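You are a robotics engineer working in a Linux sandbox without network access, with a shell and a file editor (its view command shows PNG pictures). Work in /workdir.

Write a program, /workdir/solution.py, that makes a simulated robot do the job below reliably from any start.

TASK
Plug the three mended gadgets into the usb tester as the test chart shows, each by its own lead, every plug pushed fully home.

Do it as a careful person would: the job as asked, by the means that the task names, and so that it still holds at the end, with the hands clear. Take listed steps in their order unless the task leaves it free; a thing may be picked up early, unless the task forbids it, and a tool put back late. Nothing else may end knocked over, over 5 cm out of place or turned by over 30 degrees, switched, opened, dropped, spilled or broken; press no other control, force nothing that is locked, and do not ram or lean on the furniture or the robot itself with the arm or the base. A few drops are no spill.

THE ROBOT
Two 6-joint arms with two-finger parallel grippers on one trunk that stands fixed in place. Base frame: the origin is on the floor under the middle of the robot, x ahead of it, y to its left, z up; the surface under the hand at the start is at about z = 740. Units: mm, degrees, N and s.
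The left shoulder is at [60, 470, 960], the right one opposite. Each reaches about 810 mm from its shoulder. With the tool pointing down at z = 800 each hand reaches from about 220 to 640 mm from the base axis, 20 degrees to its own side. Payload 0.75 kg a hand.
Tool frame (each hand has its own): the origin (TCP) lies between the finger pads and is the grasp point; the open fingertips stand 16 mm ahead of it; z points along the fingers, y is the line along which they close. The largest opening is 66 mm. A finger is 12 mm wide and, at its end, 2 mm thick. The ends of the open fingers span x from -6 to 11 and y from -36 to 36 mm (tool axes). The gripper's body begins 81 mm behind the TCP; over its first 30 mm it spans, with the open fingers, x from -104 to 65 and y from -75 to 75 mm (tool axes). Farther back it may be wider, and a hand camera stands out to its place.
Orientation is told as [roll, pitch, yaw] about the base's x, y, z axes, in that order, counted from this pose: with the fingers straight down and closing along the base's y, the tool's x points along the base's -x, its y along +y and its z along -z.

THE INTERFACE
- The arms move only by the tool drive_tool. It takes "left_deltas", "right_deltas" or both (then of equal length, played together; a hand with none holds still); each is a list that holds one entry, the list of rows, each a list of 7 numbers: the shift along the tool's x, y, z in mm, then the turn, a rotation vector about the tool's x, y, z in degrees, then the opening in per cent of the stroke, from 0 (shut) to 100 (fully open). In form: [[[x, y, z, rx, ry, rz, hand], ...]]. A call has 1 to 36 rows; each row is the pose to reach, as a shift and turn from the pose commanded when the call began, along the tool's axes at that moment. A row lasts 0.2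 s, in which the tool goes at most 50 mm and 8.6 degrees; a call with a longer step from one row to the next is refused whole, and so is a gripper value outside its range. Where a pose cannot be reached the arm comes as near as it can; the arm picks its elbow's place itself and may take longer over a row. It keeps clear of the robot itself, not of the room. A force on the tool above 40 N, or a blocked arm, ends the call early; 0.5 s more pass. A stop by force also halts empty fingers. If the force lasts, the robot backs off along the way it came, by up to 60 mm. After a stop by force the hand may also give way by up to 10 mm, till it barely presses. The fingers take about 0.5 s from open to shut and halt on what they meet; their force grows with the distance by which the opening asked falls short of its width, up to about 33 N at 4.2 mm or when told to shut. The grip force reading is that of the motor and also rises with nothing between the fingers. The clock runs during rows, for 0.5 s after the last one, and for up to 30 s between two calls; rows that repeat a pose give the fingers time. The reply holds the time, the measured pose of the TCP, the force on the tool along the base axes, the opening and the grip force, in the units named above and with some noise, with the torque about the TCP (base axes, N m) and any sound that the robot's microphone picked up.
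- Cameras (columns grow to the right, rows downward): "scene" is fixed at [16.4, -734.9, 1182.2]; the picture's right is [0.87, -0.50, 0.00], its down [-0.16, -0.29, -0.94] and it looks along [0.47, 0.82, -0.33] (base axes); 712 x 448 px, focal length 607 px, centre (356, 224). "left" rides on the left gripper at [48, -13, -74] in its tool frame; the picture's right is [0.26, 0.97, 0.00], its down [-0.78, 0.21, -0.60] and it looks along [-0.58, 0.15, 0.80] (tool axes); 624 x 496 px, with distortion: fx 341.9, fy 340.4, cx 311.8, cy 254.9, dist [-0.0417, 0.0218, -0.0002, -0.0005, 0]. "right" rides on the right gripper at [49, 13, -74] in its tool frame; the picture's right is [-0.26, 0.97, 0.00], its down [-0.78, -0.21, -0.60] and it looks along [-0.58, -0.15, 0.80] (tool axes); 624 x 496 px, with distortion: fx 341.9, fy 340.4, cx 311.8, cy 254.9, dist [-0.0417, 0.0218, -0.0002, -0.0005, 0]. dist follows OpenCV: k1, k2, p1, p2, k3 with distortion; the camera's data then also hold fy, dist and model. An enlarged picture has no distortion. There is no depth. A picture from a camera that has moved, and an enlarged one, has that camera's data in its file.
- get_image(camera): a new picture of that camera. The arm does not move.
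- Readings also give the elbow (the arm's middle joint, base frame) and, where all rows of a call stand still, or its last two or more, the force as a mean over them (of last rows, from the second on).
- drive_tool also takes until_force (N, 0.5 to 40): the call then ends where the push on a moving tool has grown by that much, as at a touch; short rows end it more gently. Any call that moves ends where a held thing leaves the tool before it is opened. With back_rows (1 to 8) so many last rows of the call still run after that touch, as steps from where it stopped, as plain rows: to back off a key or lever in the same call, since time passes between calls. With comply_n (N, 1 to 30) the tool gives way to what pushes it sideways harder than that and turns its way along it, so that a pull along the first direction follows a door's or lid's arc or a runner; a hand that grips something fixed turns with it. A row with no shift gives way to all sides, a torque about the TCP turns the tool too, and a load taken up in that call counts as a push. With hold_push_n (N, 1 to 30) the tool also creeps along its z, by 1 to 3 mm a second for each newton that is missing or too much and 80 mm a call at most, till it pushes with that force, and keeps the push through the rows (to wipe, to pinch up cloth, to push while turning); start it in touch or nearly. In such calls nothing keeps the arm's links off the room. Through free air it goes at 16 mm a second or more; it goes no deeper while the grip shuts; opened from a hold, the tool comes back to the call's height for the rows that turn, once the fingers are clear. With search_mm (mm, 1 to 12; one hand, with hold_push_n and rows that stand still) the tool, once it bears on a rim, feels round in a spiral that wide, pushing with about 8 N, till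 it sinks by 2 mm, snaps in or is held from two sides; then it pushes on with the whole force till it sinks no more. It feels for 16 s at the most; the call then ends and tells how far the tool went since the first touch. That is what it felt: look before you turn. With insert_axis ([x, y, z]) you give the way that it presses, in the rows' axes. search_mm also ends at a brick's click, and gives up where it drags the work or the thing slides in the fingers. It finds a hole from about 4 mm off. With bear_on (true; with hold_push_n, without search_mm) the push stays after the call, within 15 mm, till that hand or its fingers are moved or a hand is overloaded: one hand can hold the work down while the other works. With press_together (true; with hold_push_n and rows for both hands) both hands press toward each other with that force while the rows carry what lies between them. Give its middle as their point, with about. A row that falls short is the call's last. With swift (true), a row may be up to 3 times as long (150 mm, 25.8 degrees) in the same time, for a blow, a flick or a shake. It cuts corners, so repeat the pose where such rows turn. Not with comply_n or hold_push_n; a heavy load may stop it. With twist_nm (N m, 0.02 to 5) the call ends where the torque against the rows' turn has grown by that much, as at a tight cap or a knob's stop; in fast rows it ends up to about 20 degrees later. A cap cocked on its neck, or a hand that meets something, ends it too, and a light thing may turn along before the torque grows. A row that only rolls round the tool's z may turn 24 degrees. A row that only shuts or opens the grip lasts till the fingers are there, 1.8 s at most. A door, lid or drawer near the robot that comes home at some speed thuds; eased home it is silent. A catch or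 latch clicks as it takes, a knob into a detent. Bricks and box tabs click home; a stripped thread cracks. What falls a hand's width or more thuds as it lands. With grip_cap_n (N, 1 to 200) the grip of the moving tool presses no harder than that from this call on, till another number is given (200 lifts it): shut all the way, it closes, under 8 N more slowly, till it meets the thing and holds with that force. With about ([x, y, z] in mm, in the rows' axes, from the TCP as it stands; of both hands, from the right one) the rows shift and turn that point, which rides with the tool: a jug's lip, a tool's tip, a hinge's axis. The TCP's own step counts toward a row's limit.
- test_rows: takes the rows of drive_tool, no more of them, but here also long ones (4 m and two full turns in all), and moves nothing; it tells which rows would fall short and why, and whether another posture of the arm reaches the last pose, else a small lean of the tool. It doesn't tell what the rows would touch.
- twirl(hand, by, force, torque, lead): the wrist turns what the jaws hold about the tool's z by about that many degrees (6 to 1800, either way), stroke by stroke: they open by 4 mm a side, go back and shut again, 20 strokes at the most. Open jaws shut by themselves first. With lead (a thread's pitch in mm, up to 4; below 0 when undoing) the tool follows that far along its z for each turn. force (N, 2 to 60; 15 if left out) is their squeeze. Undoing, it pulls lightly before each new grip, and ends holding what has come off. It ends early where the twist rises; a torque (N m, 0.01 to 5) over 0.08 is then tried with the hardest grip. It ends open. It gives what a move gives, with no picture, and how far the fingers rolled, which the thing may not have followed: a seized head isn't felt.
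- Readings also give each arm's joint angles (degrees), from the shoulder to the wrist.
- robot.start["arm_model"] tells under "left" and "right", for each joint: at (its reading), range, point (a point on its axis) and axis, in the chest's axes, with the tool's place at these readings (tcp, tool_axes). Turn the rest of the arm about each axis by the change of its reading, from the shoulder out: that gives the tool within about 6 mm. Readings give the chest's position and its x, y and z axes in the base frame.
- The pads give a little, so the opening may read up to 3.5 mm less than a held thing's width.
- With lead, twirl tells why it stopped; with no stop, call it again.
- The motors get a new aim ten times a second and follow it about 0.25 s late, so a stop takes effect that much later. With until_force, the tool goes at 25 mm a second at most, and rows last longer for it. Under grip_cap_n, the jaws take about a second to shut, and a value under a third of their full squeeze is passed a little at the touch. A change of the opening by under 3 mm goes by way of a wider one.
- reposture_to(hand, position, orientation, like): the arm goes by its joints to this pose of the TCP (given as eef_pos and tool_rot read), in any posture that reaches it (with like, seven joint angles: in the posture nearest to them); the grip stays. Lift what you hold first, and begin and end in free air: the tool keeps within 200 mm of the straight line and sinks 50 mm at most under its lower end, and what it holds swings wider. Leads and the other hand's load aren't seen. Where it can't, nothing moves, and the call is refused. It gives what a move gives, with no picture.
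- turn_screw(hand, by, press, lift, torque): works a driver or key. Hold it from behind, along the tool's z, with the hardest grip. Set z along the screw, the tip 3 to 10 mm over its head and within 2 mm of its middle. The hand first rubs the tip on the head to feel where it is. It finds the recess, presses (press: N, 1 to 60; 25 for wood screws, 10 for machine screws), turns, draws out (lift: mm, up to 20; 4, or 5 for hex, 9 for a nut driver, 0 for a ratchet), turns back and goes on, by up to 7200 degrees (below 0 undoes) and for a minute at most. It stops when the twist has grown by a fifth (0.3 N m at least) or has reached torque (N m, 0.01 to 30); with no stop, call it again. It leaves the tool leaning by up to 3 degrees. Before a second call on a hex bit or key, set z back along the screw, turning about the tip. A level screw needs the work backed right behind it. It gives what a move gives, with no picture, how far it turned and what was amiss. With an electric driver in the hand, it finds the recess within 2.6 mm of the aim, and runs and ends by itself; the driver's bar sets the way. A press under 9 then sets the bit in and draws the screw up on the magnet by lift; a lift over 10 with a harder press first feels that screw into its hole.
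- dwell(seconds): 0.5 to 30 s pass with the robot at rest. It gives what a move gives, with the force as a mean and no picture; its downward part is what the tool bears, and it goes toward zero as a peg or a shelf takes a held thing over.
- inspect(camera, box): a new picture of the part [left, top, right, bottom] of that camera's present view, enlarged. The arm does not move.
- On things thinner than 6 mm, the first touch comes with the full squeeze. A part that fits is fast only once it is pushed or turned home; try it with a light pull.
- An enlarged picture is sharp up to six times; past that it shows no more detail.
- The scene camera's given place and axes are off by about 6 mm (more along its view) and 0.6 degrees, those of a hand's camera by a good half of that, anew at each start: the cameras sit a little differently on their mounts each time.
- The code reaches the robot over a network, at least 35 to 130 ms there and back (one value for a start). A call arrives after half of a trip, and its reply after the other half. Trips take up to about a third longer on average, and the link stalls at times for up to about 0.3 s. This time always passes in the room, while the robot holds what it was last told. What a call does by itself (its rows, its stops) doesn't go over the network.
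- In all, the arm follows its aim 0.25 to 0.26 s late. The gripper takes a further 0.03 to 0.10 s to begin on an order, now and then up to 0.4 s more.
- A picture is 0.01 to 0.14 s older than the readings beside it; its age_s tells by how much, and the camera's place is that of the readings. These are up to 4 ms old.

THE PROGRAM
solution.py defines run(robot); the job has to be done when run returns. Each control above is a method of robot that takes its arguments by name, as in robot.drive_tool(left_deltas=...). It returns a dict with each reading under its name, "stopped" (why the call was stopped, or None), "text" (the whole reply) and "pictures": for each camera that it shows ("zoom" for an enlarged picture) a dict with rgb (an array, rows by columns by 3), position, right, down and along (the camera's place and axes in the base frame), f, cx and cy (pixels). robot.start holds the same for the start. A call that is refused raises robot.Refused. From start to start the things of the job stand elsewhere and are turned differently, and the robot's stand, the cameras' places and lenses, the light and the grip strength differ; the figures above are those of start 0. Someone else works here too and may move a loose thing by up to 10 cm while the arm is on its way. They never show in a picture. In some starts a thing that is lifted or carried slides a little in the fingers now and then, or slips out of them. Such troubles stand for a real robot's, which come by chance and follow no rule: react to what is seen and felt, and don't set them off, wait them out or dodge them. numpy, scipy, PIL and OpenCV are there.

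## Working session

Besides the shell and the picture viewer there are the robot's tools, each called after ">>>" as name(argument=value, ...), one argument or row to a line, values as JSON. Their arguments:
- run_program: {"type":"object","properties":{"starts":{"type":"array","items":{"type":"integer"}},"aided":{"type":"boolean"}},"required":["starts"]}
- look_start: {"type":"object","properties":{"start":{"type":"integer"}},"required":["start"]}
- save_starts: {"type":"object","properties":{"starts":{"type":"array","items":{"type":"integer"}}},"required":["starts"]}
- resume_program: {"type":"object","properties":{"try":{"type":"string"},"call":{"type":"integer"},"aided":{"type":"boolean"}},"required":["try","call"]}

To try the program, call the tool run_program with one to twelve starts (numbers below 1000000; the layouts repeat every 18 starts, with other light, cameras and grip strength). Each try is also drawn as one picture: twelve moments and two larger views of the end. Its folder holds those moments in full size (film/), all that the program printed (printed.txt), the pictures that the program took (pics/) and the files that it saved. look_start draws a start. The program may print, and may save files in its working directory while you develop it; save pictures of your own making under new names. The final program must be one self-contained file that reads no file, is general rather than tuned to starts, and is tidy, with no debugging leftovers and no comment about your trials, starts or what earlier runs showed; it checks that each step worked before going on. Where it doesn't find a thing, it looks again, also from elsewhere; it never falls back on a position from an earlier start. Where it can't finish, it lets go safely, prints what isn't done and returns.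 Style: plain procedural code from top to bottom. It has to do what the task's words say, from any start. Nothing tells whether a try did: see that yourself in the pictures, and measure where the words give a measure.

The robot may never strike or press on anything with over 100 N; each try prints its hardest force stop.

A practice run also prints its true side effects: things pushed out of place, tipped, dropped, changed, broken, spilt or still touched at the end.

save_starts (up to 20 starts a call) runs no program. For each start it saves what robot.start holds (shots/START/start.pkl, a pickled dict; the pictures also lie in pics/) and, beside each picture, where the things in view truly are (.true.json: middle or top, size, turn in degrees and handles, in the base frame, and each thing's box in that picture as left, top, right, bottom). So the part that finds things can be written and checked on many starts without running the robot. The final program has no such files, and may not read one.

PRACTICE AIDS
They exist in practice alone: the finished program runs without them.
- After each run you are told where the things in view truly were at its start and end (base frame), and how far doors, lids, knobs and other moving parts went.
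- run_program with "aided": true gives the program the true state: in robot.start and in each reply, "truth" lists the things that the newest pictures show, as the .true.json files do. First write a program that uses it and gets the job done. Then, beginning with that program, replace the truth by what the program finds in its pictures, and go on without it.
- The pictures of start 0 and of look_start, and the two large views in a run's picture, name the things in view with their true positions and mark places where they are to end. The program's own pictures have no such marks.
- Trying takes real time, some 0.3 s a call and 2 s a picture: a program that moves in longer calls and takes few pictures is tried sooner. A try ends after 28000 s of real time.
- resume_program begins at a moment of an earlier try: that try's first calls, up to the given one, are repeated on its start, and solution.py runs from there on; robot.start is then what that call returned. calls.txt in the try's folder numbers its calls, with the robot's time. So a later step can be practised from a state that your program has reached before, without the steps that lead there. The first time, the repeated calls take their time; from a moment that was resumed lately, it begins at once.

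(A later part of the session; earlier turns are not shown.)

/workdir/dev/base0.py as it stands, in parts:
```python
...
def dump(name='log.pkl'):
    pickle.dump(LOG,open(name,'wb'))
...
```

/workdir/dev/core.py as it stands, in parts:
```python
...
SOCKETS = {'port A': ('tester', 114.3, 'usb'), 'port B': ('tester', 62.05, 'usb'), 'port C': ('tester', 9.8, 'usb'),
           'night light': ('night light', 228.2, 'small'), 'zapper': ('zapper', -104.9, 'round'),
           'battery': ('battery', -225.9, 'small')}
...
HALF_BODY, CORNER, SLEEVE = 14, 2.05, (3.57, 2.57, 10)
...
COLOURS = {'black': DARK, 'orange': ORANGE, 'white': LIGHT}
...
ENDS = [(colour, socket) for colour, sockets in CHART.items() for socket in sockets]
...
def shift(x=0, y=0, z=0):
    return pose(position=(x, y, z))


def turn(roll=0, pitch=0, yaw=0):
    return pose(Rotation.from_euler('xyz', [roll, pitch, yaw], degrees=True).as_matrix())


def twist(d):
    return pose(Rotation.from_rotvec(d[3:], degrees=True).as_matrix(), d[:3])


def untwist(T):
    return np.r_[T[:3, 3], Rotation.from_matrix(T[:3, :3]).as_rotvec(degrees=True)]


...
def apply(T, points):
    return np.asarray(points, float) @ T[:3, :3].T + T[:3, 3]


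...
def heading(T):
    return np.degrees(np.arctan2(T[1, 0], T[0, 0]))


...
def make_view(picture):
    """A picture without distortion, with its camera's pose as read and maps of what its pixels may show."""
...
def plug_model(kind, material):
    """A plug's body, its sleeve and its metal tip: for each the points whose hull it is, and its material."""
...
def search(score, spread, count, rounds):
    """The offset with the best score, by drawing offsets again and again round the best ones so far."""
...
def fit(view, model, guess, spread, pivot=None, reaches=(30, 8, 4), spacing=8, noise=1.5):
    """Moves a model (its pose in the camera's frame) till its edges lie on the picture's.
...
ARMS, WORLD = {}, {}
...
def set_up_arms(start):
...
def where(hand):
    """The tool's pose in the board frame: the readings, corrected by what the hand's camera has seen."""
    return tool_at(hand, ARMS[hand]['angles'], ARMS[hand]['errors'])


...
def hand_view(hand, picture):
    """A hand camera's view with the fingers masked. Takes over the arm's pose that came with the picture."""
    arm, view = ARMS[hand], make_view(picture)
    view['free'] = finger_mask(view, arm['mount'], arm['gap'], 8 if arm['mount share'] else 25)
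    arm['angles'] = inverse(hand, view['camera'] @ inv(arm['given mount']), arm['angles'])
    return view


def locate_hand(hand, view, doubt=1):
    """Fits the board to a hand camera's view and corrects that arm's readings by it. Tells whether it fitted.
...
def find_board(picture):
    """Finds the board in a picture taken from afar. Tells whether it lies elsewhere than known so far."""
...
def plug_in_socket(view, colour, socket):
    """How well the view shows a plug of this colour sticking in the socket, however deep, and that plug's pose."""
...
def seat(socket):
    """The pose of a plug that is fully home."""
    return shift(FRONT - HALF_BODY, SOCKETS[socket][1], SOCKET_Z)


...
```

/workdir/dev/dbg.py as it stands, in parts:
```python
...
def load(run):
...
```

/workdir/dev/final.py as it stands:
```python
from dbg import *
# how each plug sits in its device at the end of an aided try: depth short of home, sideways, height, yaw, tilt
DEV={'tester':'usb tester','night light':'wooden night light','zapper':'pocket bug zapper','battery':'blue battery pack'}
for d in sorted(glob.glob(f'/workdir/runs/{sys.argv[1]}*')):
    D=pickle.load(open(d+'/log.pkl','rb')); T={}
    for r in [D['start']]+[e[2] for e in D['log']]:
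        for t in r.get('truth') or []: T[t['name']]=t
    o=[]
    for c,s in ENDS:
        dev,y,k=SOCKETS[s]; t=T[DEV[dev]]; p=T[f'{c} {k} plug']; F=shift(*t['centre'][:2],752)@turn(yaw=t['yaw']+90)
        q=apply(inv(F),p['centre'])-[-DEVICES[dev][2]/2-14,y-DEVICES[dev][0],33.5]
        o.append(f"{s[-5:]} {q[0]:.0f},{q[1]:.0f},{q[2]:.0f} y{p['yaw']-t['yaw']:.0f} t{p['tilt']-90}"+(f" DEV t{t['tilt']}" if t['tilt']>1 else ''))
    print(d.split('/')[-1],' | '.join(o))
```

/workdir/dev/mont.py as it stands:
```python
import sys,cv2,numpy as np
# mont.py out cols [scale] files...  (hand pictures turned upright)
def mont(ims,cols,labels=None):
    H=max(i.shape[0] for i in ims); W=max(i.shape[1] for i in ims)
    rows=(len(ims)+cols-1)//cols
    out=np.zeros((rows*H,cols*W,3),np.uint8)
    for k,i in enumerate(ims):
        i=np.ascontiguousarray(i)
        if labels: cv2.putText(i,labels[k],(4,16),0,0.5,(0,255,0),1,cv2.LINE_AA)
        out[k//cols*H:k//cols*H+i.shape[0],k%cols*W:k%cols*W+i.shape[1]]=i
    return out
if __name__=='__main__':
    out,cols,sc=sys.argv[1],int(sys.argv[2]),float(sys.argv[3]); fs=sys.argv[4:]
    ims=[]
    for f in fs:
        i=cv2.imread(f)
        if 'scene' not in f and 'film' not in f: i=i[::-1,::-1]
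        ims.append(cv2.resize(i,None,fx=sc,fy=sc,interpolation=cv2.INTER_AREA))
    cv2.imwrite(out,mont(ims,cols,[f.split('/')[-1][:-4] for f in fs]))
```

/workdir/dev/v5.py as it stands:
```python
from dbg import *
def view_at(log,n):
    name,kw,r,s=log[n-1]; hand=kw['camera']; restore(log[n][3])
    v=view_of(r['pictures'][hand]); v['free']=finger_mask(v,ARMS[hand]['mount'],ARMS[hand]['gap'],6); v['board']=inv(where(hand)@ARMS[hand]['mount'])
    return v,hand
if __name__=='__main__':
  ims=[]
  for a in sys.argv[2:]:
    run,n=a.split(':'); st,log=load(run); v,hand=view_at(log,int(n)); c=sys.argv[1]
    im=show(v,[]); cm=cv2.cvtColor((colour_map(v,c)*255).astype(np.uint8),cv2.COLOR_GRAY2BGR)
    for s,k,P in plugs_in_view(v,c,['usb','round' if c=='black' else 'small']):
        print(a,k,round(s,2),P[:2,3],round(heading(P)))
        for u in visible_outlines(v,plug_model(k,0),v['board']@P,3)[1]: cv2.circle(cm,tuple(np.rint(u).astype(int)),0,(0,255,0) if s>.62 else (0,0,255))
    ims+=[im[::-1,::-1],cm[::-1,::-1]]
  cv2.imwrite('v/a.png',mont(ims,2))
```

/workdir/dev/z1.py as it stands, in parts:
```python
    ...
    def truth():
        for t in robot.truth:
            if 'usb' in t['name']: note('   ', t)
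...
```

```bash
cd /workdir/dev; ls ../shots | head -3; cat > p1.py <<'E'
from dbg import *
from multiprocessing import Pool
def pic(f):
    return dict(json.load(open(f[:-4]+'.json')), rgb=np.array(Image.open(f).convert('RGB')))
def measure(v, colour, socket):
    kind=SOCKETS[socket][2]; s,P=plug_in_socket(v,colour,socket)
    if P is None: return None
    best=None
    for pitch in (0,-5,5):
        G=seat(socket)@shift(HALF_BODY)@turn(0,pitch,heading(P))@shift(-HALF_BODY)
        f=fit(v,plug_model(kind,COLOURS[colour]),v['board']@G,[1.5,1,0.3,0.7,5,4],v['board']@G@shift(HALF_BODY+3),reaches=(14,4),spacing=2)
        if best is None or f['count']>best['count']: best=f
    Q=inv(v['board'])@best['pose']
    return s,best['share'],untwist(inv(seat(socket)@shift(HALF_BODY))@Q@shift(HALF_BODY))
def one(d):
    set_up_arms(pickle.load(open('/workdir/shots/0/start.pkl','rb'))); WORLD.clear()
    find_board(pic(d+'/pics/000_scene.png'))
    files=sorted((f for f in glob.glob(d+'/pics/*.png') if 'zoom' not in f),key=lambda f:int(f.split('/')[-1].split('_')[0]))[-6:]
    out=[]
    for f in files:
        hand=f[:-4].split('_')[-1]; ARMS[hand]['gap']=34; ARMS[hand]['mount share']=1
        v=hand_view(hand,pic(f))
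        if not (locate_hand(hand,v) or locate_hand(hand,v,2)): out.append(f'  {f[-14:]} no fit'); continue
        y=where(hand)[1,3]; colour,socket=min(ENDS,key=lambda e:abs(SOCKETS[e[1]][1]-y))
        m=measure(v,colour,socket)
        out.append(f"{socket[-5:]} "+('none' if m is None else f"x{m[2][0]:.1f} z{m[2][2]:.1f} p{m[2][4]:.1f} y{m[2][5]:.1f} ({m[1]:.2f})"))
    return d[-3:]+' '+' | '.join(out)
if __name__=='__main__':
    for o in Pool(6).imap(one,sorted(glob.glob(f'/workdir/runs/{sys.argv[1]}*'))): print(o)
E
time OMP_NUM_THREADS=1 python3 p1.py 038; OMP_NUM_THREADS=1 python3 p1.py 037; python3 final.py 037
```

```text
0
1
10
173 light x0.1 z-0.0 p-0.4 y0.2 (0.80) | ort A x-0.2 z0.2 p0.8 y0.2 (0.80) | ort B x-0.2 z0.2 p-1.4 y-0.1 (0.58) | ort C x-0.2 z0.1 p0.3 y0.8 (0.77) | apper x0.0 z0.1 p-1.3 y-0.1 (0.46) | ttery x0.1 z-0.0 p1.5 y-0.2 (0.76)
174 light x0.2 z-0.1 p-1.7 y0.3 (0.83) | ort A x-2.3 z0.0 p3.9 y0.9 (0.69) | ort B x-2.4 z-0.2 p2.2 y0.5 (0.56) | ort C x0.2 z0.1 p-1.2 y0.6 (0.75) | apper x0.2 z0.1 p-2.1 y-0.5 (0.47) | ttery x0.5 z0.0 p-1.4 y0.0 (0.77)
175 light x-0.4 z0.2 p-1.9 y-0.5 (0.82) | ort A x-0.7 z0.1 p-5.9 y0.3 (0.76) | ort B x-0.0 z0.2 p-1.1 y-0.0 (0.51) | ort C x-0.2 z0.0 p-0.5 y0.4 (0.74) | apper x0.4 z-0.2 p-0.9 y-0.5 (0.48) | ttery x0.5 z-0.1 p-2.2 y-0.1 (0.78)
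176 light x-0.1 z0.1 p-1.6 y-0.0 (0.80) | ort A x-0.2 z-0.1 p0.5 y0.2 (0.77) | ort B x-0.1 z-0.1 p-0.5 y0.2 (0.55) | ort C x0.4 z0.3 p-1.4 y0.3 (0.77) | apper x0.0 z0.0 p-1.3 y-0.7 (0.45) | ttery x-0.2 z0.1 p0.4 y-0.5 (0.77)
177 light x-0.5 z0.1 p-1.2 y-0.2 (0.79) | ort A x-0.5 z0.4 p-1.4 y0.0 (0.77) | ort B x-2.6 z0.1 p2.0 y0.0 (0.53) | ort C x-0.1 z0.4 p-1.2 y0.4 (0.74) | apper x0.1 z0.1 p-0.8 y-0.5 (0.43) | ttery x0.0 z0.0 p1.7 y-0.3 (0.76)
178 light x-0.1 z0.2 p-1.0 y0.1 (0.78) | ort A x0.4 z0.1 p-1.1 y-0.0 (0.72) | ort B x-0.1 z-0.0 p-0.6 y-0.3 (0.52) | ort C x-0.6 z0.2 p-0.4 y-0.5 (0.76) | apper x0.3 z-0.1 p-0.9 y0.2 (0.42) | ttery x0.4 z0.2 p-2.1 y0.2 (0.70)
179 light x0.0 z0.0 p-1.1 y0.1 (0.81) | ort A x-0.5 z0.3 p-1.2 y0.3 (0.79) | ort B x0.0 z0.2 p-1.5 y-0.4 (0.48) | ort C x0.1 z0.4 p-1.1 y1.0 (0.73) | apper x-0.1 z-0.0 p-1.6 y-0.7 (0.55) | ttery x0.7 z0.0 p-2.2 y0.4 (0.71)
180 light x-0.3 z0.1 p1.1 y0.5 (0.81) | ort A x0.5 z-0.1 p-0.6 y-0.4 (0.78) | ort B x0.0 z0.2 p-1.4 y-0.6 (0.56) | ort C x-0.6 z0.5 p-1.1 y-0.7 (0.74) | apper x-0.2 z-0.0 p-1.2 y-0.2 (0.46) | ttery x-0.1 z0.5 p0.9 y-0.0 (0.73)
181 light x-0.2 z0.2 p-1.6 y-0.1 (0.81) | ort A x-0.4 z0.3 p-0.3 y0.3 (0.77) | ort B x-0.4 z0.2 p-0.4 y0.2 (0.53) | ort C x0.3 z0.3 p-1.5 y0.2 (0.76) | apper x0.1 z-0.2 p-1.3 y0.3 (0.45) | ttery x-0.2 z0.4 p1.0 y-0.2 (0.71)
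182 light x-0.4 z0.1 p-0.2 y0.2 (0.78) | ort A x-3.2 z0.2 p4.8 y0.8 (0.72) | ort B x-0.6 z-0.0 p-0.5 y-0.2 (0.46) | ort C x0.3 z0.3 p-1.8 y0.3 (0.75) | apper x0.5 z-0.2 p-1.7 y-0.6 (0.49) | ttery x0.3 z-0.0 p-1.2 y0.1 (0.70)
183 light x0.0 z0.2 p-1.4 y0.3 (0.78) | ort A x-0.5 z0.3 p0.1 y0.3 (0.75) | ort B x-0.1 z0.2 p-1.4 y-0.2 (0.55) | ort C x0.4 z0.2 p-2.2 y0.5 (0.74) | apper x0.0 z-0.2 p-1.4 y-0.8 (0.54) | ttery x0.0 z0.1 p1.0 y-0.3 (0.79)
184 light x-0.1 z0.2 p-1.8 y0.1 (0.80) | ort A x0.0 z0.4 p-0.0 y-0.1 (0.72) | ort B x-0.3 z0.2 p-1.1 y-0.2 (0.51) | ort C x-0.8 z0.2 p-0.5 y-0.3 (0.76) | apper x-0.1 z0.1 p-1.2 y0.3 (0.37) | ttery x-0.1 z0.1 p1.5 y-0.4 (0.73)
169   s/395_left.png no fit | ort B x-2.9 z-0.2 p-4.4 y-1.2 (0.48) | ort C x-0.3 z0.2 p1.6 y0.7 (0.73) | ort C x0.3 z0.4 p-1.8 y0.6 (0.77) | apper x0.2 z-0.2 p-1.2 y0.1 (0.38) | ttery x0.0 z0.2 p1.2 y-0.2 (0.71)
170 ort B x0.2 z-0.0 p-1.4 y0.2 (0.54) | ort B x-0.1 z0.2 p-1.6 y0.4 (0.52) | ort C x0.0 z0.1 p-1.1 y0.8 (0.75) | ort C x0.2 z-0.0 p-1.9 y0.4 (0.75) | apper x0.1 z0.1 p-1.4 y-0.4 (0.43) | ttery x0.5 z-0.0 p-1.8 y0.1 (0.76)
171 light x-0.2 z0.2 p-1.7 y0.6 (0.80) | ort A x0.7 z0.2 p-1.3 y0.3 (0.65) | ort B x-0.2 z0.2 p-1.3 y-0.3 (0.44) | ort C x-0.1 z0.1 p-1.0 y-0.0 (0.76) | apper x-0.2 z0.0 p-1.1 y-0.5 (0.47) | ttery x0.8 z0.2 p-1.7 y0.2 (0.73)
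172 light x-0.8 z-0.1 p-4.2 y1.2 (0.19) | ort A x-0.7 z0.3 p-1.3 y0.2 (0.77) | ort B x-0.0 z0.2 p-1.6 y-0.1 (0.56) | ort C x-0.1 z0.3 p-1.8 y0.6 (0.72) | apper x-0.1 z-0.0 p-1.8 y-0.5 (0.47) | ttery x0.4 z-0.0 p-2.3 y-0.1 (0.77)
037_start169 apper -1,0,0 y0 t1 | ort B -0,0,0 y0 t0 | ttery -2,1,0 y0 t1 | ort C -0,1,0 y0 t0 | light -2,0,0 y0 t1 | ort A -1,-0,0 y0 t0
037_start170 apper -0,0,0 y0 t1 | ort B -0,-1,0 y0 t1 | ttery -2,0,0 y0 t1 | ort C 1,0,-0 y0 t2 | light -1,-1,0 y0 t0 | ort A -1,-1,0 y0 t0
037_start171 apper -1,0,0 y0 t1 | ort B -1,-1,0 y0 t1 | ttery -2,1,0 y0 t1 | ort C -0,-1,0 y1 t0 | light -1,-1,0 y0 t0 | ort A -2,-0,0 y1 t-1
037_start172 apper 0,0,0 y0 t1 | ort B 0,0,0 y0 t1 | ttery -2,1,0 y-1 t1 | ort C 0,0,0 y0 t1 | light -92,2,-28 y-4 t0 DEV t14 | ort A 0,-0,0 y0 t1
real	1m35.325s
user	2m55.584s
sys	0m8.418s
```

```bash
cd /workdir; for d in runs/0{17,26,27,28,37}_*; do [ -f $d/log.txt ] && { echo "== $d"; grep -a -E "PULLED|RECHECK|TEXT" $d/log.txt | grep -a -v -E "tilt (90|91) .*(79[0-3]).0\]$" | cut -c1-140; }; done 2>/dev/null | head -120; cat dev/faults3.py
```

```text
== runs/017_start22
== runs/017_start23
== runs/017_start24
== runs/017_start25
== runs/017_start26
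== runs/017_start27
== runs/026_start138
[75] TEXT stopped in row 4 (left hand): the held thing left the tool; the commanded pose is now the measured one None
== runs/026_start139
== runs/026_start140
== runs/026_start141
== runs/026_start142
== runs/026_start143
[192] TEXT None pop
[193] PULLED 3 0 13 [  16.8  -225.11   46.67    0.66  -28.78    0.61]
== runs/027_start138
[98] TEXT None pop
[99] PULLED 2 0 12 [ 19.23  63.39  40.65   2.7  -38.99  -0.89]
[309] RECHECK port B False False truth [27. 69. 11.] -16 tilt 99 [754.0, 772.0]
== runs/027_start139
[281] TEXT None pop
[282] PULLED 6 0 13 [ 20.5  112.85  46.93   0.48 -28.86  -0.25]
[289] RECHECK port A False False truth [ 24. 110.   5.] 8 tilt 90 [752.0, 763.0]
== runs/027_start140
[91] PULLED 1 0 19 [  25.31 -110.09   51.19   -1.57  -33.74    0.26]
[358] RECHECK zapper False False truth [  35. -105.   31.] -2 tilt 99 [772.0, 794.0]
[394] RECHECK zapper False False truth [  34. -106.   31.] -2 tilt 99 [772.0, 794.0]
== runs/027_start141
[302] TEXT None pop
[303] PULLED 5 0 15 [ 15.72 228.02  42.98  -0.32 -30.85  -0.02]
[343] RECHECK night light False False truth [ 23. 239.   5.] 2 tilt 90 [752.0, 762.0]
[359] RECHECK night light True False truth [ 23. 239.   5.] 2 tilt 90 [752.0, 762.0]
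[378] RECHECK port A False 0.4 truth [ 41. 114.  33.] 0 tilt 93 [778.0, 792.0]
[416] RECHECK port C False -0.2 truth [41.  9. 33.] 0 tilt 92 [779.0, 792.0]
[436] RECHECK battery False -0.8 truth [  40. -226.   32.] 0 tilt 96 [777.0, 791.0]
== runs/027_start142
[264] TEXT None pop
[265] PULLED 6 0 14 [ 16.71 113.42  42.2   -0.13 -29.19   0.88]
[274] RECHECK port A False False truth [ 23. 111.   5.] 9 tilt 90 [752.0, 763.0]
== runs/027_start143
[109] TEXT None pop
[110] PULLED 3 0 9 [  23.54 -225.72   49.48   -0.04  -24.13    1.57]
[255] RECHECK battery False False truth [  25. -242.    5.] -27 tilt 90 [752.0, 762.0]
== runs/028_start138
[150] TEXT None pop
[151] PULLED 2 0 13 [ 18.93  59.26  47.16   1.02 -33.73  -0.94]
[300] RECHECK port B False False truth [21. 62.  5.] -3 tilt 90 [752.0, 763.0]
== runs/028_start140
[98] PULLED 1 0 19 [  23.4  -111.12   51.35   -2.47  -36.51    1.17]
[306] RECHECK port A False 0.4 truth [ 41. 112.  33.] 0 tilt 94 [778.0, 792.0]
[315] RECHECK zapper False 0.6 truth [  33. -109.   35.] -1 tilt 99 [777.0, 797.0]
== runs/028_start141
[243] TEXT None pop
[244] PULLED 5 0 15 [ 13.7  227.49  42.94   2.39 -29.83  -1.13]
[287] RECHECK night light False False truth [ 22. 238.   5.] 2 tilt 90 [752.0, 762.0]
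== runs/028_start144
[216] TEXT None pop
[217] PULLED 4 0 12 [ 19.28  11.58  44.4   -1.23 -28.24   0.11]
[289] RECHECK port A False -0.3 truth [ 42. 112.  34.] 0 tilt 89 [780.0, 792.0]
[296] RECHECK port C False False truth [29. 15.  5.] 8 tilt 90 [752.0, 763.0]
[354] RECHECK port C False -0.2 truth [41.  9. 33.] 0 tilt 92 [779.0, 792.0]
== runs/028_start145
[170] TEXT None pop
[171] PULLED 3 0 14 [  14.53 -224.21   44.01   -0.53  -28.67    0.42]
[284] RECHECK battery False False truth [  25. -231.    5.] -15 tilt 90 [752.0, 762.0]
== runs/028_start146
[199] TEXT None pop
[200] PULLED 4 0 13 [ 17.45  10.25  43.97  -1.47 -28.32   1.49]
[285] RECHECK port C False False truth [24. 14.  5.] 8 tilt 90 [752.0, 763.0]
== runs/037_start169
[278] TEXT None pop
[279] PULLED 6 0 12 [ 17.45 111.97  43.78   1.14 -29.03  -0.05]
[286] RECHECK port A False False truth [ 23. 108.   5.] 8 tilt 90 [752.0, 763.0]
== runs/037_start170
[326] TEXT None pop
[327] PULLED 6 0 12 [ 17.99 113.23  41.83   1.14 -28.89  -0.43]
[334] RECHECK port A False False truth [ 24. 109.   5.] 8 tilt 90 [752.0, 763.0]
[382] RECHECK port A False 0.2 truth [ 40. 113.  34.] 1 tilt 89 [780.0, 792.0]
[422] RECHECK port C False 0.2 truth [42. 10. 33.] 0 tilt 92 [779.0, 792.0]
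== runs/037_start171
[136] TEXT None pop
[137] PULLED 2 0 14 [ 17.88  64.56  45.17  -1.18 -27.     0.87]
[142] RECHECK port B False False truth [23. 67.  5.] -7 tilt 90 [752.0, 763.0]
[342] RECHECK port A False 0.6 truth [ 41. 116.  34.] 0 tilt 89 [780.0, 792.0]
== runs/037_start172
[279] TEXT None pop
[280] PULLED 5 0 16 [ 13.99 227.38  45.21   1.24 -28.85  -0.52]
[285] RECHECK night light False False truth [ 24. 234.   5.] 14 tilt 90 [752.0, 762.0]

# ---- development: turns each latched plug askew before letting go of it
_free_hands = free_hands
TURNED = set()
def free_hands(robot, lay_down=True):
    seed = int(abs(robot.start['left_eef_pos'][0] * 10 + robot.start['right_eef_pos'][1] * 1000))
    for hand in HANDS:
        new = WORLD['done'] - TURNED
        if not lay_down and new and ARMS[hand]['opening'] == 0:
            socket = new.pop(); TURNED.add(socket)
            rng = np.random.default_rng(seed + len(TURNED))
            angle = rng.choice([-1, 1]) * rng.uniform(6, 10)
            C = ARMS[hand]['command'].copy()
            Pv = C @ inv(where(hand)) @ seat(socket) @ shift(HALF_BODY + 3)
            r = drive(robot, hand, [Pv @ turn(yaw=angle) @ inv(Pv) @ C], speed=3, rest=3)
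            relax(robot, hand)
            note('TURNED', socket, round(angle, 1), r.get('heard'))
    return _free_hands(robot, lay_down)
```

```bash
cd /workdir; cat runs/0[1-3]*/log.txt | grep -a RECHECK | grep -a truth | python3 -c "
import sys,re,collections
C=collections.Counter()
for l in sys.stdin:
    m=re.search(r'RECHECK (.*?) (True|False) (\S+) truth \[\s*(\S+)\s+(\S+)\s+(\S+?)\s*\] (\S+) tilt (\d+)',l)
    if m and m[1].startswith('port') and 28<float(m[6])<38: C[(int(float(m[4])),int(m[8]))]+=1
for k in sorted(C): print(k,C[k])
"; grep -a -n -E "RECHECK port B" runs/034_start162/log.txt
```

```text
(35, 101) 1
(35, 102) 1
(36, 88) 1
(36, 92) 1
(36, 98) 2
(37, 91) 1
(37, 92) 1
(38, 92) 2
(39, 86) 1
(39, 88) 1
(39, 90) 5
(39, 91) 14
(39, 92) 7
(39, 93) 2
(39, 95) 1
(40, 88) 2
(40, 89) 8
(40, 90) 17
(40, 91) 40
(40, 92) 9
(40, 93) 7
(40, 94) 3
(40, 95) 1
(40, 96) 1
(41, 89) 6
(41, 90) 29
(41, 91) 61
(41, 92) 11
(41, 93) 5
(41, 94) 2
(41, 95) 1
(41, 96) 1
(42, 89) 2
(42, 90) 14
(42, 91) 17
(42, 92) 1
343:[400] RECHECK port B False 1.1 truth [36. 61. 31.] 1 tilt 98 [774.0, 791.0]
407:[472] RECHECK port B False -0.4 truth [36. 61. 31.] 0 tilt 98 [774.0, 791.0]
```

```bash
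cd /workdir; grep -a RECHECK runs/0[1-3]*/log.txt | grep -a -E "tilt (9[3-9]|10[0-9]|8[0-7]) " | grep -a -v "False False\|True False" | sed 's/runs\///; s/\/log.txt:/ /' | cut -c1-130; cd dev; for r in 011 012 013 014 016 017; do python3 final.py $r 2>/dev/null; done
```

```text
024_start130 [331] RECHECK port A False 8.0 truth [ 39. 111.  35.] 8 tilt 86 [780.0, 794.0]
025_start136 [247] RECHECK port A False -4.0 truth [ 40. 114.  33.] -5 tilt 93 [778.0, 792.0]
025_start136 [260] RECHECK port A False 1.3 truth [ 40. 112.  33.] 1 tilt 93 [778.0, 792.0]
027_start141 [378] RECHECK port A False 0.4 truth [ 41. 114.  33.] 0 tilt 93 [778.0, 792.0]
027_start141 [436] RECHECK battery False -0.8 truth [  40. -226.   32.] 0 tilt 96 [777.0, 791.0]
028_start140 [306] RECHECK port A False 0.4 truth [ 41. 112.  33.] 0 tilt 94 [778.0, 792.0]
028_start140 [315] RECHECK zapper False 0.6 truth [  33. -109.   35.] -1 tilt 99 [777.0, 797.0]
033_start156 [427] RECHECK port B False -1.5 truth [40. 61. 33.] -1 tilt 93 [778.0, 792.0]
033_start160 [371] RECHECK port B False -0.6 truth [41. 63. 33.] -1 tilt 93 [779.0, 792.0]
033_start161 [387] RECHECK zapper False -1.0 truth [  41. -104.   33.] -1 tilt 93 [778.0, 792.0]
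033_start161 [787] RECHECK port B False -7.8 truth [35. 63. 29.] -7 tilt 101 [771.0, 792.0]
033_start164 [1073] RECHECK port C False -5.1 truth [40. 10. 33.] -5 tilt 93 [778.0, 792.0]
033_start164 [1086] RECHECK port C False 0.1 truth [40.  8. 33.] 0 tilt 93 [778.0, 792.0]
034_start161 [373] RECHECK port B False -4.4 truth [40. 62. 33.] -4 tilt 94 [778.0, 792.0]
034_start161 [391] RECHECK port B False 0.0 truth [40. 61. 33.] 0 tilt 94 [777.0, 792.0]
034_start162 [400] RECHECK port B False 1.1 truth [36. 61. 31.] 1 tilt 98 [774.0, 791.0]
034_start162 [472] RECHECK port B False -0.4 truth [36. 61. 31.] 0 tilt 98 [774.0, 791.0]
034_start163 [468] RECHECK port B False -2.0 truth [40. 63. 32.] -2 tilt 95 [776.0, 792.0]
035_start162 [20] RECHECK night light False 0.4 truth [ 41. 226.  33.] 0 tilt 94 [778.0, 791.0]
035_start162 [103] RECHECK battery False -0.5 truth [  38. -227.   32.] 0 tilt 96 [777.0, 791.0]
036_start162 [376] RECHECK port B True 7.4 truth [39. 59. 32.] 7 tilt 95 [776.0, 792.0]
036_start162 [395] RECHECK port B False 0.4 truth [41. 60. 33.] 0 tilt 93 [778.0, 792.0]
036_start162 [500] RECHECK port B True -5.1 truth [40. 62. 33.] -4 tilt 93 [778.0, 792.0]
036_start165 [514] RECHECK port B True 0.6 truth [40. 62. 33.] 0 tilt 93 [778.0, 792.0]
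036_start165 [551] RECHECK zapper False -0.9 truth [  42. -103.   33.] 0 tilt 93 [778.0, 792.0]
036_start166 [410] RECHECK port A False -1.0 truth [ 41. 116.  32.] -1 tilt 96 [776.0, 792.0]
036_start166 [412] RECHECK port B True -4.6 truth [39. 65. 33.] -5 tilt 93 [778.0, 792.0]
036_start166 [431] RECHECK port B False -0.7 truth [40. 64. 32.] -1 tilt 96 [776.0, 792.0]
036_start166 [449] RECHECK zapper False -0.8 truth [  41. -105.   33.] -1 tilt 94 [777.0, 792.0]
036_start166 [554] RECHECK port A False -0.7 truth [ 41. 115.  33.] 0 tilt 94 [777.0, 792.0]
036_start166 [569] RECHECK port B False -0.3 truth [41. 63. 32.] -1 tilt 95 [777.0, 792.0]
036_start166 [571] RECHECK port C False 0.5 truth [40. 11. 33.] 0 tilt 94 [778.0, 792.0]
036_start167 [547] RECHECK port B True 3.8 truth [39. 61. 33.] 4 tilt 93 [778.0, 792.0]
036_start168 [511] RECHECK zapper True -5.7 truth [  42. -104.   48.] -1 tilt 83 [791.0, 809.0]
036_start168 [1214] RECHECK port A False -0.1 truth [ 41. 114.  33.] 0 tilt 93 [778.0, 792.0]
036_start168 [1239] RECHECK port B False -0.6 truth [41. 63. 33.] -180 tilt 93 [778.0, 792.0]
011_start10 apper -2,0,0 y0 t1 | ort B 0,0,0 y0 t1 | ttery -2,1,-0 y-1 t2 | ort C -1,0,0 y1 t0 | light -2,0,0 y-1 t1 | ort A -1,-0,0 y0 t1
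011_start11 apper -0,-0,0 y0 t1 | ort B -0,-0,0 y0 t1 | ttery -2,-0,-0 y0 t1 | ort C 0,0,0 y1 t1 | light -2,-0,-0 y-1 t1 | ort A -1,-1,0 y1 t0
011_start12 apper 0,0,0 y0 t1 | ort B -1,1,0 y-2 t0 | ttery -2,1,-0 y-1 t2 | ort C -1,0,0 y0 t0 | light -2,1,-0 y-1 t1 | ort A -1,-0,0 y0 t0
011_start13 apper -1,-1,0 y0 t1 | ort B -1,0,0 y0 t1 | ttery -2,0,-0 y0 t2 | ort C -1,0,0 y1 t0 | light -2,-1,0 y0 t0 | ort A -1,-1,0 y1 t0
011_start15 apper -1,0,0 y0 t1 | ort B -2,0,0 y0 t1 | ttery -3,1,-0 y0 t2 | ort C -1,0,0 y1 t0 | light -2,0,-0 y-2 t1 | ort A -2,-1,0 y0 t0
011_start7 apper -1,0,0 y0 t1 | ort B -1,0,0 y0 t1 | ttery -2,1,0 y0 t1 | ort C -1,0,0 y0 t1 | light -2,0,0 y-2 t1 | ort A -1,-0,-0 y0 t1
011_start8 apper -1,0,0 y0 t1 | ort B -1,0,0 y-1 t1 | ttery -1,1,-0 y0 t1 | ort C -0,0,0 y1 t1 | light -2,-1,0 y-1 t1 | ort A -1,-0,0 y0 t1
011_start9 apper -0,0,0 y0 t1 | ort B -1,0,0 y0 t1 | ttery -2,1,-0 y-1 t1 | ort C -0,0,0 y1 t0 | light -2,-1,0 y0 t1 | ort A -1,-0,2 y1 t-3
012_start16 apper 0,0,0 y0 t1 | ort B -1,0,0 y0 t1 | ttery -2,1,-0 y-4 t2 | ort C -0,0,-0 y1 t2 | light -3,2,-0 y-5 t2 | ort A -2,-0,-2 y1 t5
012_start17 apper -1,0,0 y1 t1 | ort B -1,-0,0 y-1 t1 | ttery -2,1,-0 y-1 t2 | ort C -1,0,0 y0 t1 | light -2,1,0 y0 t1 | ort A -1,-1,0 y0 t0
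012_start18 apper -1,-0,0 y0 t1 | ort B -1,-1,0 y0 t1 | ttery -2,1,-0 y0 t1 | ort C -1,0,-0 y1 t2 | light -2,-0,0 y-1 t1 | ort A -2,-1,-0 y0 t1
012_start19 apper -2,-1,0 y1 t0 | ort B 0,0,0 y0 t0 | ttery -2,0,0 y0 t1 | ort C -1,0,0 y0 t0 | light -2,-1,0 y0 t0 | ort A -176,-198,-28 y262 t0
012_start20 apper -1,0,0 y0 t1 | ort B -1,-0,0 y-2 t1 | ttery -2,0,-0 y0 t1 | ort C -1,0,0 y0 t1 | light -2,1,-0 y-2 t2 | ort A -1,-1,0 y0 t1
012_start21 apper -2,0,0 y0 t1 | ort B -0,0,-0 y0 t1 | ttery -2,0,-0 y0 t2 | ort C -1,0,0 y1 t0 | light -3,0,-0 y-3 t1 | ort A 0,-1,0 y0 t0
013_start37 apper -0,0,0 y1 t1 | ort B -1,0,0 y-1 t-1 | ttery -2,0,0 y0 t1 | ort C -1,0,0 y0 t0 | light -2,-1,0 y0 t0 | ort A -1,-0,0 y0 t0
013_start38 apper 0,-1,0 y0 t1 | ort B -0,-0,0 y-1 t-1 | ttery -3,-1,-0 y0 t2 | ort C -1,1,0 y0 t1 | light -3,1,-0 y-4 t1 | ort A -0,-0,0 y-1 t0
013_start39 apper -1,0,0 y0 t1 | ort B -0,0,0 y0 t1 | ttery -2,0,-0 y0 t2 | ort C -0,0,2 y1 t-2 | light -2,-1,0 y0 t0 | ort A -1,-1,0 y0 t0
013_start40 apper -0,0,0 y0 t1 | ort B -0,1,0 y-1 t1 | ttery -3,0,-0 y-1 t2 | ort C -1,0,-0 y2 t2 | light -2,0,0 y-1 t0 | ort A -1,-0,0 y1 t1
013_start41 apper -1,0,0 y0 t1 | ort B -1,0,0 y0 t1 | ttery -2,0,-0 y-1 t2 | ort C -1,0,2 y0 t-2 | light -2,0,0 y0 t1 | ort A -1,-1,0 y0 t1
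013_start42 apper -0,-0,0 y0 t1 | ort B -1,-0,-0 y0 t1 | ttery -2,-0,-0 y0 t1 | ort C -1,0,0 y0 t1 | light -2,1,-0 y-4 t2 | ort A -0,-1,0 y0 t-1
014_start43 apper -1,0,0 y0 t0 | ort B 0,-1,0 y0 t1 | ttery -2,1,0 y0 t1 | ort C -0,0,0 y1 t1 | light -2,-1,0 y0 t0 | ort A 0,-1,0 y0 t0
014_start44 apper -0,-1,0 y0 t1 | ort B -1,-1,0 y0 t1 | ttery -2,1,0 y0 t1 | ort C -0,-1,0 y1 t0 | light -2,-1,0 y0 t0 | ort A -1,-1,0 y0 t1
014_start45 apper -1,1,0 y0 t0 | ort B -0,-1,0 y0 t1 | ttery -2,1,0 y0 t0 | ort C -0,-1,0 y0 t0 | light -1,0,0 y-1 t0 | ort A 0,-1,0 y0 t0
014_start46 apper 0,0,0 y0 t0 | ort B 0,0,0 y0 t0 | ttery -2,1,0 y0 t0 | ort C -1,0,0 y0 t0 | light -2,0,0 y0 t0 | ort A 0,-1,0 y0 t1
017_start22 apper -0,0,0 y0 t0 | ort B -0,0,0 y0 t1 | ttery -2,1,0 y0 t1 | ort C -0,0,0 y1 t0 | light -2,0,0 y0 t0 | ort A -1,-0,0 y1 t-1
017_start23 apper -0,0,0 y0 t0 | ort B -0,0,0 y0 t1 | ttery -1,0,0 y0 t1 | ort C -0,0,0 y0 t0 | light -2,1,1 y-4 t1 | ort A 0,-0,0 y0 t1
017_start24 apper -1,-0,0 y0 t1 | ort B -1,-0,0 y0 t1 | ttery -1,-0,-0 y0 t1 | ort C 0,0,0 y1 t1 | light -2,-0,0 y0 t0 | ort A -1,-1,-0 y1 t1
017_start25 apper -0,0,0 y0 t1 | ort B -1,1,0 y-1 t1 | ttery -2,0,0 y0 t1 | ort C -1,1,0 y0 t1 | light -1,0,0 y0 t1 | ort A -1,-0,0 y0 t0
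017_start26 apper -0,1,0 y0 t1 | ort B -1,0,-0 y-1 t1 | ttery -2,0,0 y0 t1 | ort C -0,1,0 y0 t1 | light -2,0,0 y0 t0 | ort A -1,-0,0 y0 t1
017_start27 apper -1,0,0 y0 t0 | ort B -1,-1,-0 y0 t2 | ttery -2,1,0 y0 t0 | ort C -0,-1,0 y0 t0 | light -1,0,0 y-1 t1 | ort A -2,-1,0 y1 t-2
```

```bash
cd /workdir/dev; cat > p2.py <<'E'
from p1 import *
from v5 import view_at
def sag(view, socket, P):
    eye, rear = inv(view['board'])[:3,3], [-HALF_BODY, 0, 0]
    sight, due = apply(P, rear) - eye, apply(seat(socket), rear) - eye
    return due[2] - sight[2] * due[0] / sight[0], np.degrees(np.arctan2(-due[2], due[0]))
def both(v,colour,socket):
    s,P=plug_in_socket(v,colour,socket)
    if P is None: return 'none'
    m=measure(v,colour,socket); Q=seat(socket)@shift(HALF_BODY)@twist(m[2])@shift(-HALF_BODY)
    return f"{sag(v,socket,P)[0]:5.1f} {sag(v,socket,Q)[0]:5.1f} e{sag(v,socket,P)[1]:.0f}"
def views(d):
    set_up_arms(pickle.load(open('/workdir/shots/0/start.pkl','rb'))); WORLD.clear()
    find_board(pic(d+'/pics/000_scene.png'))
    files=sorted((f for f in glob.glob(d+'/pics/*.png') if 'zoom' not in f),key=lambda f:int(f.split('/')[-1].split('_')[0]))[-6:]
    out=[]
    for f in files:
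        hand=f[:-4].split('_')[-1]; ARMS[hand]['gap']=34; ARMS[hand]['mount share']=1
        v=hand_view(hand,pic(f))
        if not (locate_hand(hand,v) or locate_hand(hand,v,2)): continue
        y=where(hand)[1,3]; colour,socket=min(ENDS,key=lambda e:abs(SOCKETS[e[1]][1]-y))
        out.append((f,v['board'],v['free'].astype(np.uint8),colour,socket,''))
    return out
def views_aided(d):
    st,log=load(d); out=[]
    import re
    for l in open(d+'/log.txt'):
        m=re.match(r'\[(\d+)\] RECHECK (.*?) (True|False) (\S+) (truth.*)',l)
        if not m or m[4]=='False': continue
        n=int(m[1]); n-= log[n-1][0]=='inspect'
        v,hand=view_at(log,n); socket=m[2]; colour=[c for c,s in ENDS if s==socket][0]
        out.append((log[n-1][2]['pictures'][hand]['file'],v['board'],v['free'].astype(np.uint8),colour,socket,m[5]))
    return out
def get(d): return views_aided(d) if glob.glob(d+'/log.pkl') else views(d)
def ev(s):
    f,B,free,colour,socket,tr=s; v=make_view(pic(f)); v['board']=B; v['free']=free.astype(np.float32)
    return f"{f[14:26]} {f.split('/')[-1]:14s} {socket:12s} {both(v,colour,socket)} {tr}"
if __name__=='__main__':
    import os
    name=f'seats{sys.argv[1]}.pkl'; p=Pool(4)
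    if not os.path.exists(name): pickle.dump(sum(p.map(get,sorted(glob.glob(f'/workdir/runs/{sys.argv[1]}*'))),[]),open(name,'wb'))
    S=pickle.load(open(name,'rb')); S.sort(key=lambda s:s[4])
    for o in p.imap(ev,S): print(o)
E
nproc; export OMP_NUM_THREADS=1; python3 p2.py 038 | awk '{print}' | cut -c10-; python3 p2.py 037 | cut -c10-100
```

```text
2
173 252_right.png  battery       -0.4  -0.8 e42 
174 255_right.png  battery       -0.4   0.2 e42 
175 269_right.png  battery       -0.1   0.6 e42 
176 244_right.png  battery        0.0  -0.1 e43 
177 286_right.png  battery       -0.4  -0.9 e41 
178 277_right.png  battery       -0.6   0.3 e48 
179 253_right.png  battery        0.7   0.4 e43 
180 297_right.png  battery       -0.6  -0.8 e42 
181 274_right.png  battery       -0.4  -0.8 e43 
182 268_right.png  battery       -0.3   0.5 e43 
183 272_right.png  battery        0.8  -0.8 e41 
184 248_right.png  battery       -0.4  -0.8 e49 
173 239_left.png   night light    0.2   0.1 e41 
174 242_left.png   night light    0.4   0.7 e42 
175 255_left.png   night light    1.9   1.1 e42 
176 231_left.png   night light    0.4   0.7 e42 
177 273_left.png   night light    0.9   1.3 e42 
178 263_left.png   night light    0.2   0.3 e39 
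179 238_left.png   night light    0.3   0.5 e42 
180 284_left.png   night light    0.1  -0.4 e41 
181 260_left.png   night light    0.5   0.8 e42 
182 254_left.png   night light    0.3   0.4 e43 
183 258_left.png   night light    0.2   0.5 e41 
184 234_left.png   night light    0.2   0.8 e41 
173 241_left.png   port A        -0.2  -0.4 e42 
174 244_left.png   port A         3.2   0.1 e42 
175 257_left.png   port A         1.6   3.3 e43 
176 233_left.png   port A         0.2   0.1 e42 
177 275_left.png   port A         0.7   0.8 e43 
178 266_right.png  port A        -0.0   0.0 e40 
179 241_left.png   port A         0.6   0.7 e43 
180 286_left.png   port A        -0.1  -0.0 e41 
181 262_left.png   port A         0.2   0.2 e42 
182 256_left.png   port A         0.7   0.9 e43 
183 261_left.png   port A         0.1   0.1 e42 
184 237_right.png  port A        -0.4  -0.4 e42 
173 243_left.png   port B         0.5   0.7 e38 
174 246_left.png   port B         0.4   0.8 e36 
175 259_left.png   port B         0.4   0.3 e42 
176 236_left.png   port B         0.3   0.4 e42 
177 277_left.png   port B         0.5  -0.5 e37 
178 269_right.png  port B         0.3   0.4 e41 
179 243_left.png   port B         0.5   0.5 e40 
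180 288_left.png   port B         0.4   0.4 e35 
181 264_left.png   port B         0.3   0.4 e42 
182 258_left.png   port B         0.3   0.7 e43 
183 263_left.png   port B         0.5   0.6 e36 
184 239_right.png  port B         0.3   0.6 e43 
173 246_right.png  port C        -0.1  -0.1 e42 
174 250_right.png  port C         0.1   0.3 e35 
175 263_right.png  port C         0.4   0.4 e41 
176 238_left.png   port C        -0.1   0.1 e35 
177 281_right.png  port C         0.1   0.3 e40 
178 272_right.png  port C         0.4   0.5 e41 
179 247_right.png  port C        -0.1  -0.1 e43 
180 292_right.png  port C         0.5   0.5 e40 
181 267_left.png   port C        -0.0   0.1 e35 
182 263_right.png  port C        -0.0   0.3 e44 
183 266_right.png  port C         1.0   0.5 e42 
184 243_right.png  port C         0.7   0.8 e42 
173 249_right.png  zapper         0.3   0.5 e42 
174 252_right.png  zapper         0.6   0.8 e42 
175 266_right.png  zapper         2.1   0.3 e42 
176 241_right.png  zapper         0.4   0.6 e38 
177 283_right.png  zapper        -0.0   0.2 e41 
178 274_right.png  zapper         2.0   0.3 e41 
179 250_right.png  zapper         0.4   0.9 e44 
180 294_right.png  zapper         0.4   0.7 e43 
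181 271_right.png  zapper         0.8   0.9 e42 
182 265_right.png  zapper         0.3   0.6 e43 
183 268_right.png  zapper         0.7   0.8 e42 
184 245_right.png  zapper         0.2   0.6 e43 
169 342_right.png  battery        0.8  -0.7 e41 truth [  39. -225.   34.] 0 tilt 91 [780.0,
169 435_right.png  battery       -0.4  -0.8 e42 truth [  39. -225.   34.] 0 tilt 91 [780.0,
170 390_right.png  battery       -0.4   0.4 e42 truth [  40. -226.   34.] 0 tilt 91 [780.0,
170 477_right.png  battery       -0.4   0.4 e42 truth [  40. -225.   34.] 0 tilt 91 [780.0,
171 400_right.png  battery       -0.3   0.2 e34 truth [  38. -225.   34.] 0 tilt 91 [780.0,
172 355_right.png  battery       -0.1  -0.5 e41 truth [  39. -226.   34.] 0 tilt 91 [780.0,
172 594_right.png  battery       -0.3  -0.6 e41 truth [  39. -226.   34.] 0 tilt 91 [780.0,
172 760_right.png  battery       -0.2  -0.4 e42 truth [  39. -226.   34.] -1 tilt 91 [780.0
172 924_right.png  battery       -0.1  -0.4 e41 truth [  39. -226.   34.] -1 tilt 91 [780.0
172 1091_right.png battery       -0.1  -0.5 e42 truth [  39. -226.   34.] -1 tilt 91 [780.0
169 328_left.png   night light    0.4   0.6 e44 truth [ 40. 227.  34.] 0 tilt 90 [781.0, 79
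169 391_left.png   night light    0.4   0.6 e45 truth [ 41. 227.  34.] 0 tilt 91 [780.0, 79
170 376_left.png   night light    0.3   0.5 e42 truth [ 40. 227.  34.] 0 tilt 90 [781.0, 79
170 427_left.png   night light    0.5   0.8 e42 truth [ 39. 228.  34.] 0 tilt 90 [781.0, 79
171 386_left.png   night light    0.5   0.8 e42 truth [ 41. 227.  34.] 0 tilt 90 [781.0, 79
169 393_left.png   port A         0.8   1.0 e44 truth [ 41. 113.  34.] 0 tilt 91 [780.0, 79
170 429_left.png   port A         0.2   0.1 e42 truth [ 40. 113.  34.] 1 tilt 89 [780.0, 79
171 389_right.png  port A        -0.3  -0.1 e40 truth [ 41. 116.  34.] 0 tilt 89 [780.0, 79
172 583_left.png   port A         0.7   0.8 e43 truth [ 42. 112.  34.] 0 tilt 91 [780.0, 79
172 749_left.png   port A         0.7   0.7 e43 truth [ 42. 113.  34.] 0 tilt 90 [780.0, 79
172 914_left.png   port A         0.7   0.8 e42 truth [ 42. 113.  34.] 0 tilt 91 [780.0, 79
172 1080_left.png  port A         0.8   0.9 e42 truth [ 42. 113.  34.] 0 tilt 91 [780.0, 79
169 333_left.png   port B         1.0   1.7 e38 truth [40. 62. 34.] 1 tilt 90 [780.0, 791.0
169 395_left.png   port B         0.5   0.9 e37 truth [41. 61. 34.] 0 tilt 91 [780.0, 791.0
169 410_left.png   port B         2.7   0.5 e37 truth [41. 61. 34.] 0 tilt 90 [780.0, 792.0
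170 381_left.png   port B         1.0   1.0 e39 truth [41. 61. 34.] 1 tilt 90 [780.0, 791.0
170 432_left.png   port B         0.4   0.5 e39 truth [41. 61. 34.] 0 tilt 91 [780.0, 791.0
170 450_left.png   port B         0.6   0.7 e38 truth [41. 61. 34.] 1 tilt 91 [780.0, 792.0
171 391_right.png  port B         1.2   0.6 e42 truth [41. 63. 34.] -1 tilt 91 [780.0, 791.
172 330_left.png   port B         0.3   0.7 e35 truth [41. 61. 34.] 0 tilt 91 [780.0, 791.0
172 346_left.png   port B        -0.1  -0.6 e36 truth [41. 61. 34.] 0 tilt 90 [780.0, 792.0
172 585_left.png   port B         0.3  -0.8 e36 truth [42. 61. 34.] 0 tilt 90 [780.0, 791.0
172 751_left.png   port B         0.3   0.5 e36 truth [42. 61. 34.] 0 tilt 91 [780.0, 791.0
172 916_left.png   port B         0.4   0.5 e36 truth [42. 61. 34.] 0 tilt 91 [780.0, 791.0
172 1082_left.png  port B         0.4   0.6 e36 truth [42. 61. 34.] 0 tilt 91 [780.0, 791.0
169 336_right.png  port C         1.5   0.7 e42 truth [40. 10. 34.] 1 tilt 91 [780.0, 791.0
169 413_right.png  port C        -0.1  -0.8 e45 truth [41.  9. 34.] 1 tilt 91 [780.0, 791.0
169 430_right.png  port C        -0.2   0.1 e42 truth [42. 10. 34.] 0 tilt 90 [780.0, 792.0
170 384_right.png  port C         0.5   0.7 e42 truth [41.  9. 34.] 1 tilt 91 [780.0, 791.0
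170 453_right.png  port C         0.2   0.4 e42 truth [41.  9. 34.] 1 tilt 91 [780.0, 791.0
170 472_right.png  port C         0.6   0.8 e42 truth [42. 10. 33.] 0 tilt 92 [779.0, 792.0
171 395_right.png  port C         0.4   0.6 e41 truth [41. 11. 34.] 0 tilt 90 [780.0, 791.0
172 350_right.png  port C         0.1   0.3 e41 truth [41.  9. 34.] 0 tilt 91 [780.0, 791.0
172 589_right.png  port C         0.3   0.4 e42 truth [42.  9. 34.] 0 tilt 91 [780.0, 791.0
172 754_right.png  port C         0.4   0.5 e42 truth [42.  9. 34.] 0 tilt 91 [780.0, 791.0
172 919_right.png  port C         0.0   0.4 e43 truth [42.  9. 34.] 0 tilt 91 [780.0, 791.0
172 1086_right.png port C         1.1  -0.4 e43 truth [42.  9. 34.] 0 tilt 91 [780.0, 791.0
169 339_right.png  zapper         2.3   0.6 e42 truth [  40. -104.   34.] 0 tilt 91 [779.0,
169 432_right.png  zapper         2.5   0.6 e42 truth [  41. -105.   34.] 0 tilt 91 [779.0,
170 386_right.png  zapper         0.4   0.5 e42 truth [  42. -105.   34.] 0 tilt 91 [779.0,
170 474_right.png  zapper         0.3   0.5 e43 truth [  42. -104.   34.] 0 tilt 91 [779.0,
171 173_right.png  zapper        -0.3   0.1 e41 truth [  41. -104.   34.] 0 tilt 90 [780.0,
171 397_right.png  zapper         0.3   0.6 e40 truth [  40. -104.   34.] 0 tilt 91 [779.0,
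172 352_right.png  zapper         0.6   0.7 e42 truth [  41. -105.   34.] 0 tilt 91 [779.0,
172 591_right.png  zapper         0.8   1.0 e42 truth [  41. -105.   34.] 0 tilt 91 [779.0,
172 757_right.png  zapper         0.6   1.0 e43 truth [  41. -105.   34.] 0 tilt 91 [779.0,
172 921_right.png  zapper         0.9   1.0 e43 truth [  41. -105.   34.] 0 tilt 91 [779.0,
172 1088_right.png zapper         0.8   1.0 e41 truth [  41. -105.   34.] 0 tilt 91 [779.0,
```

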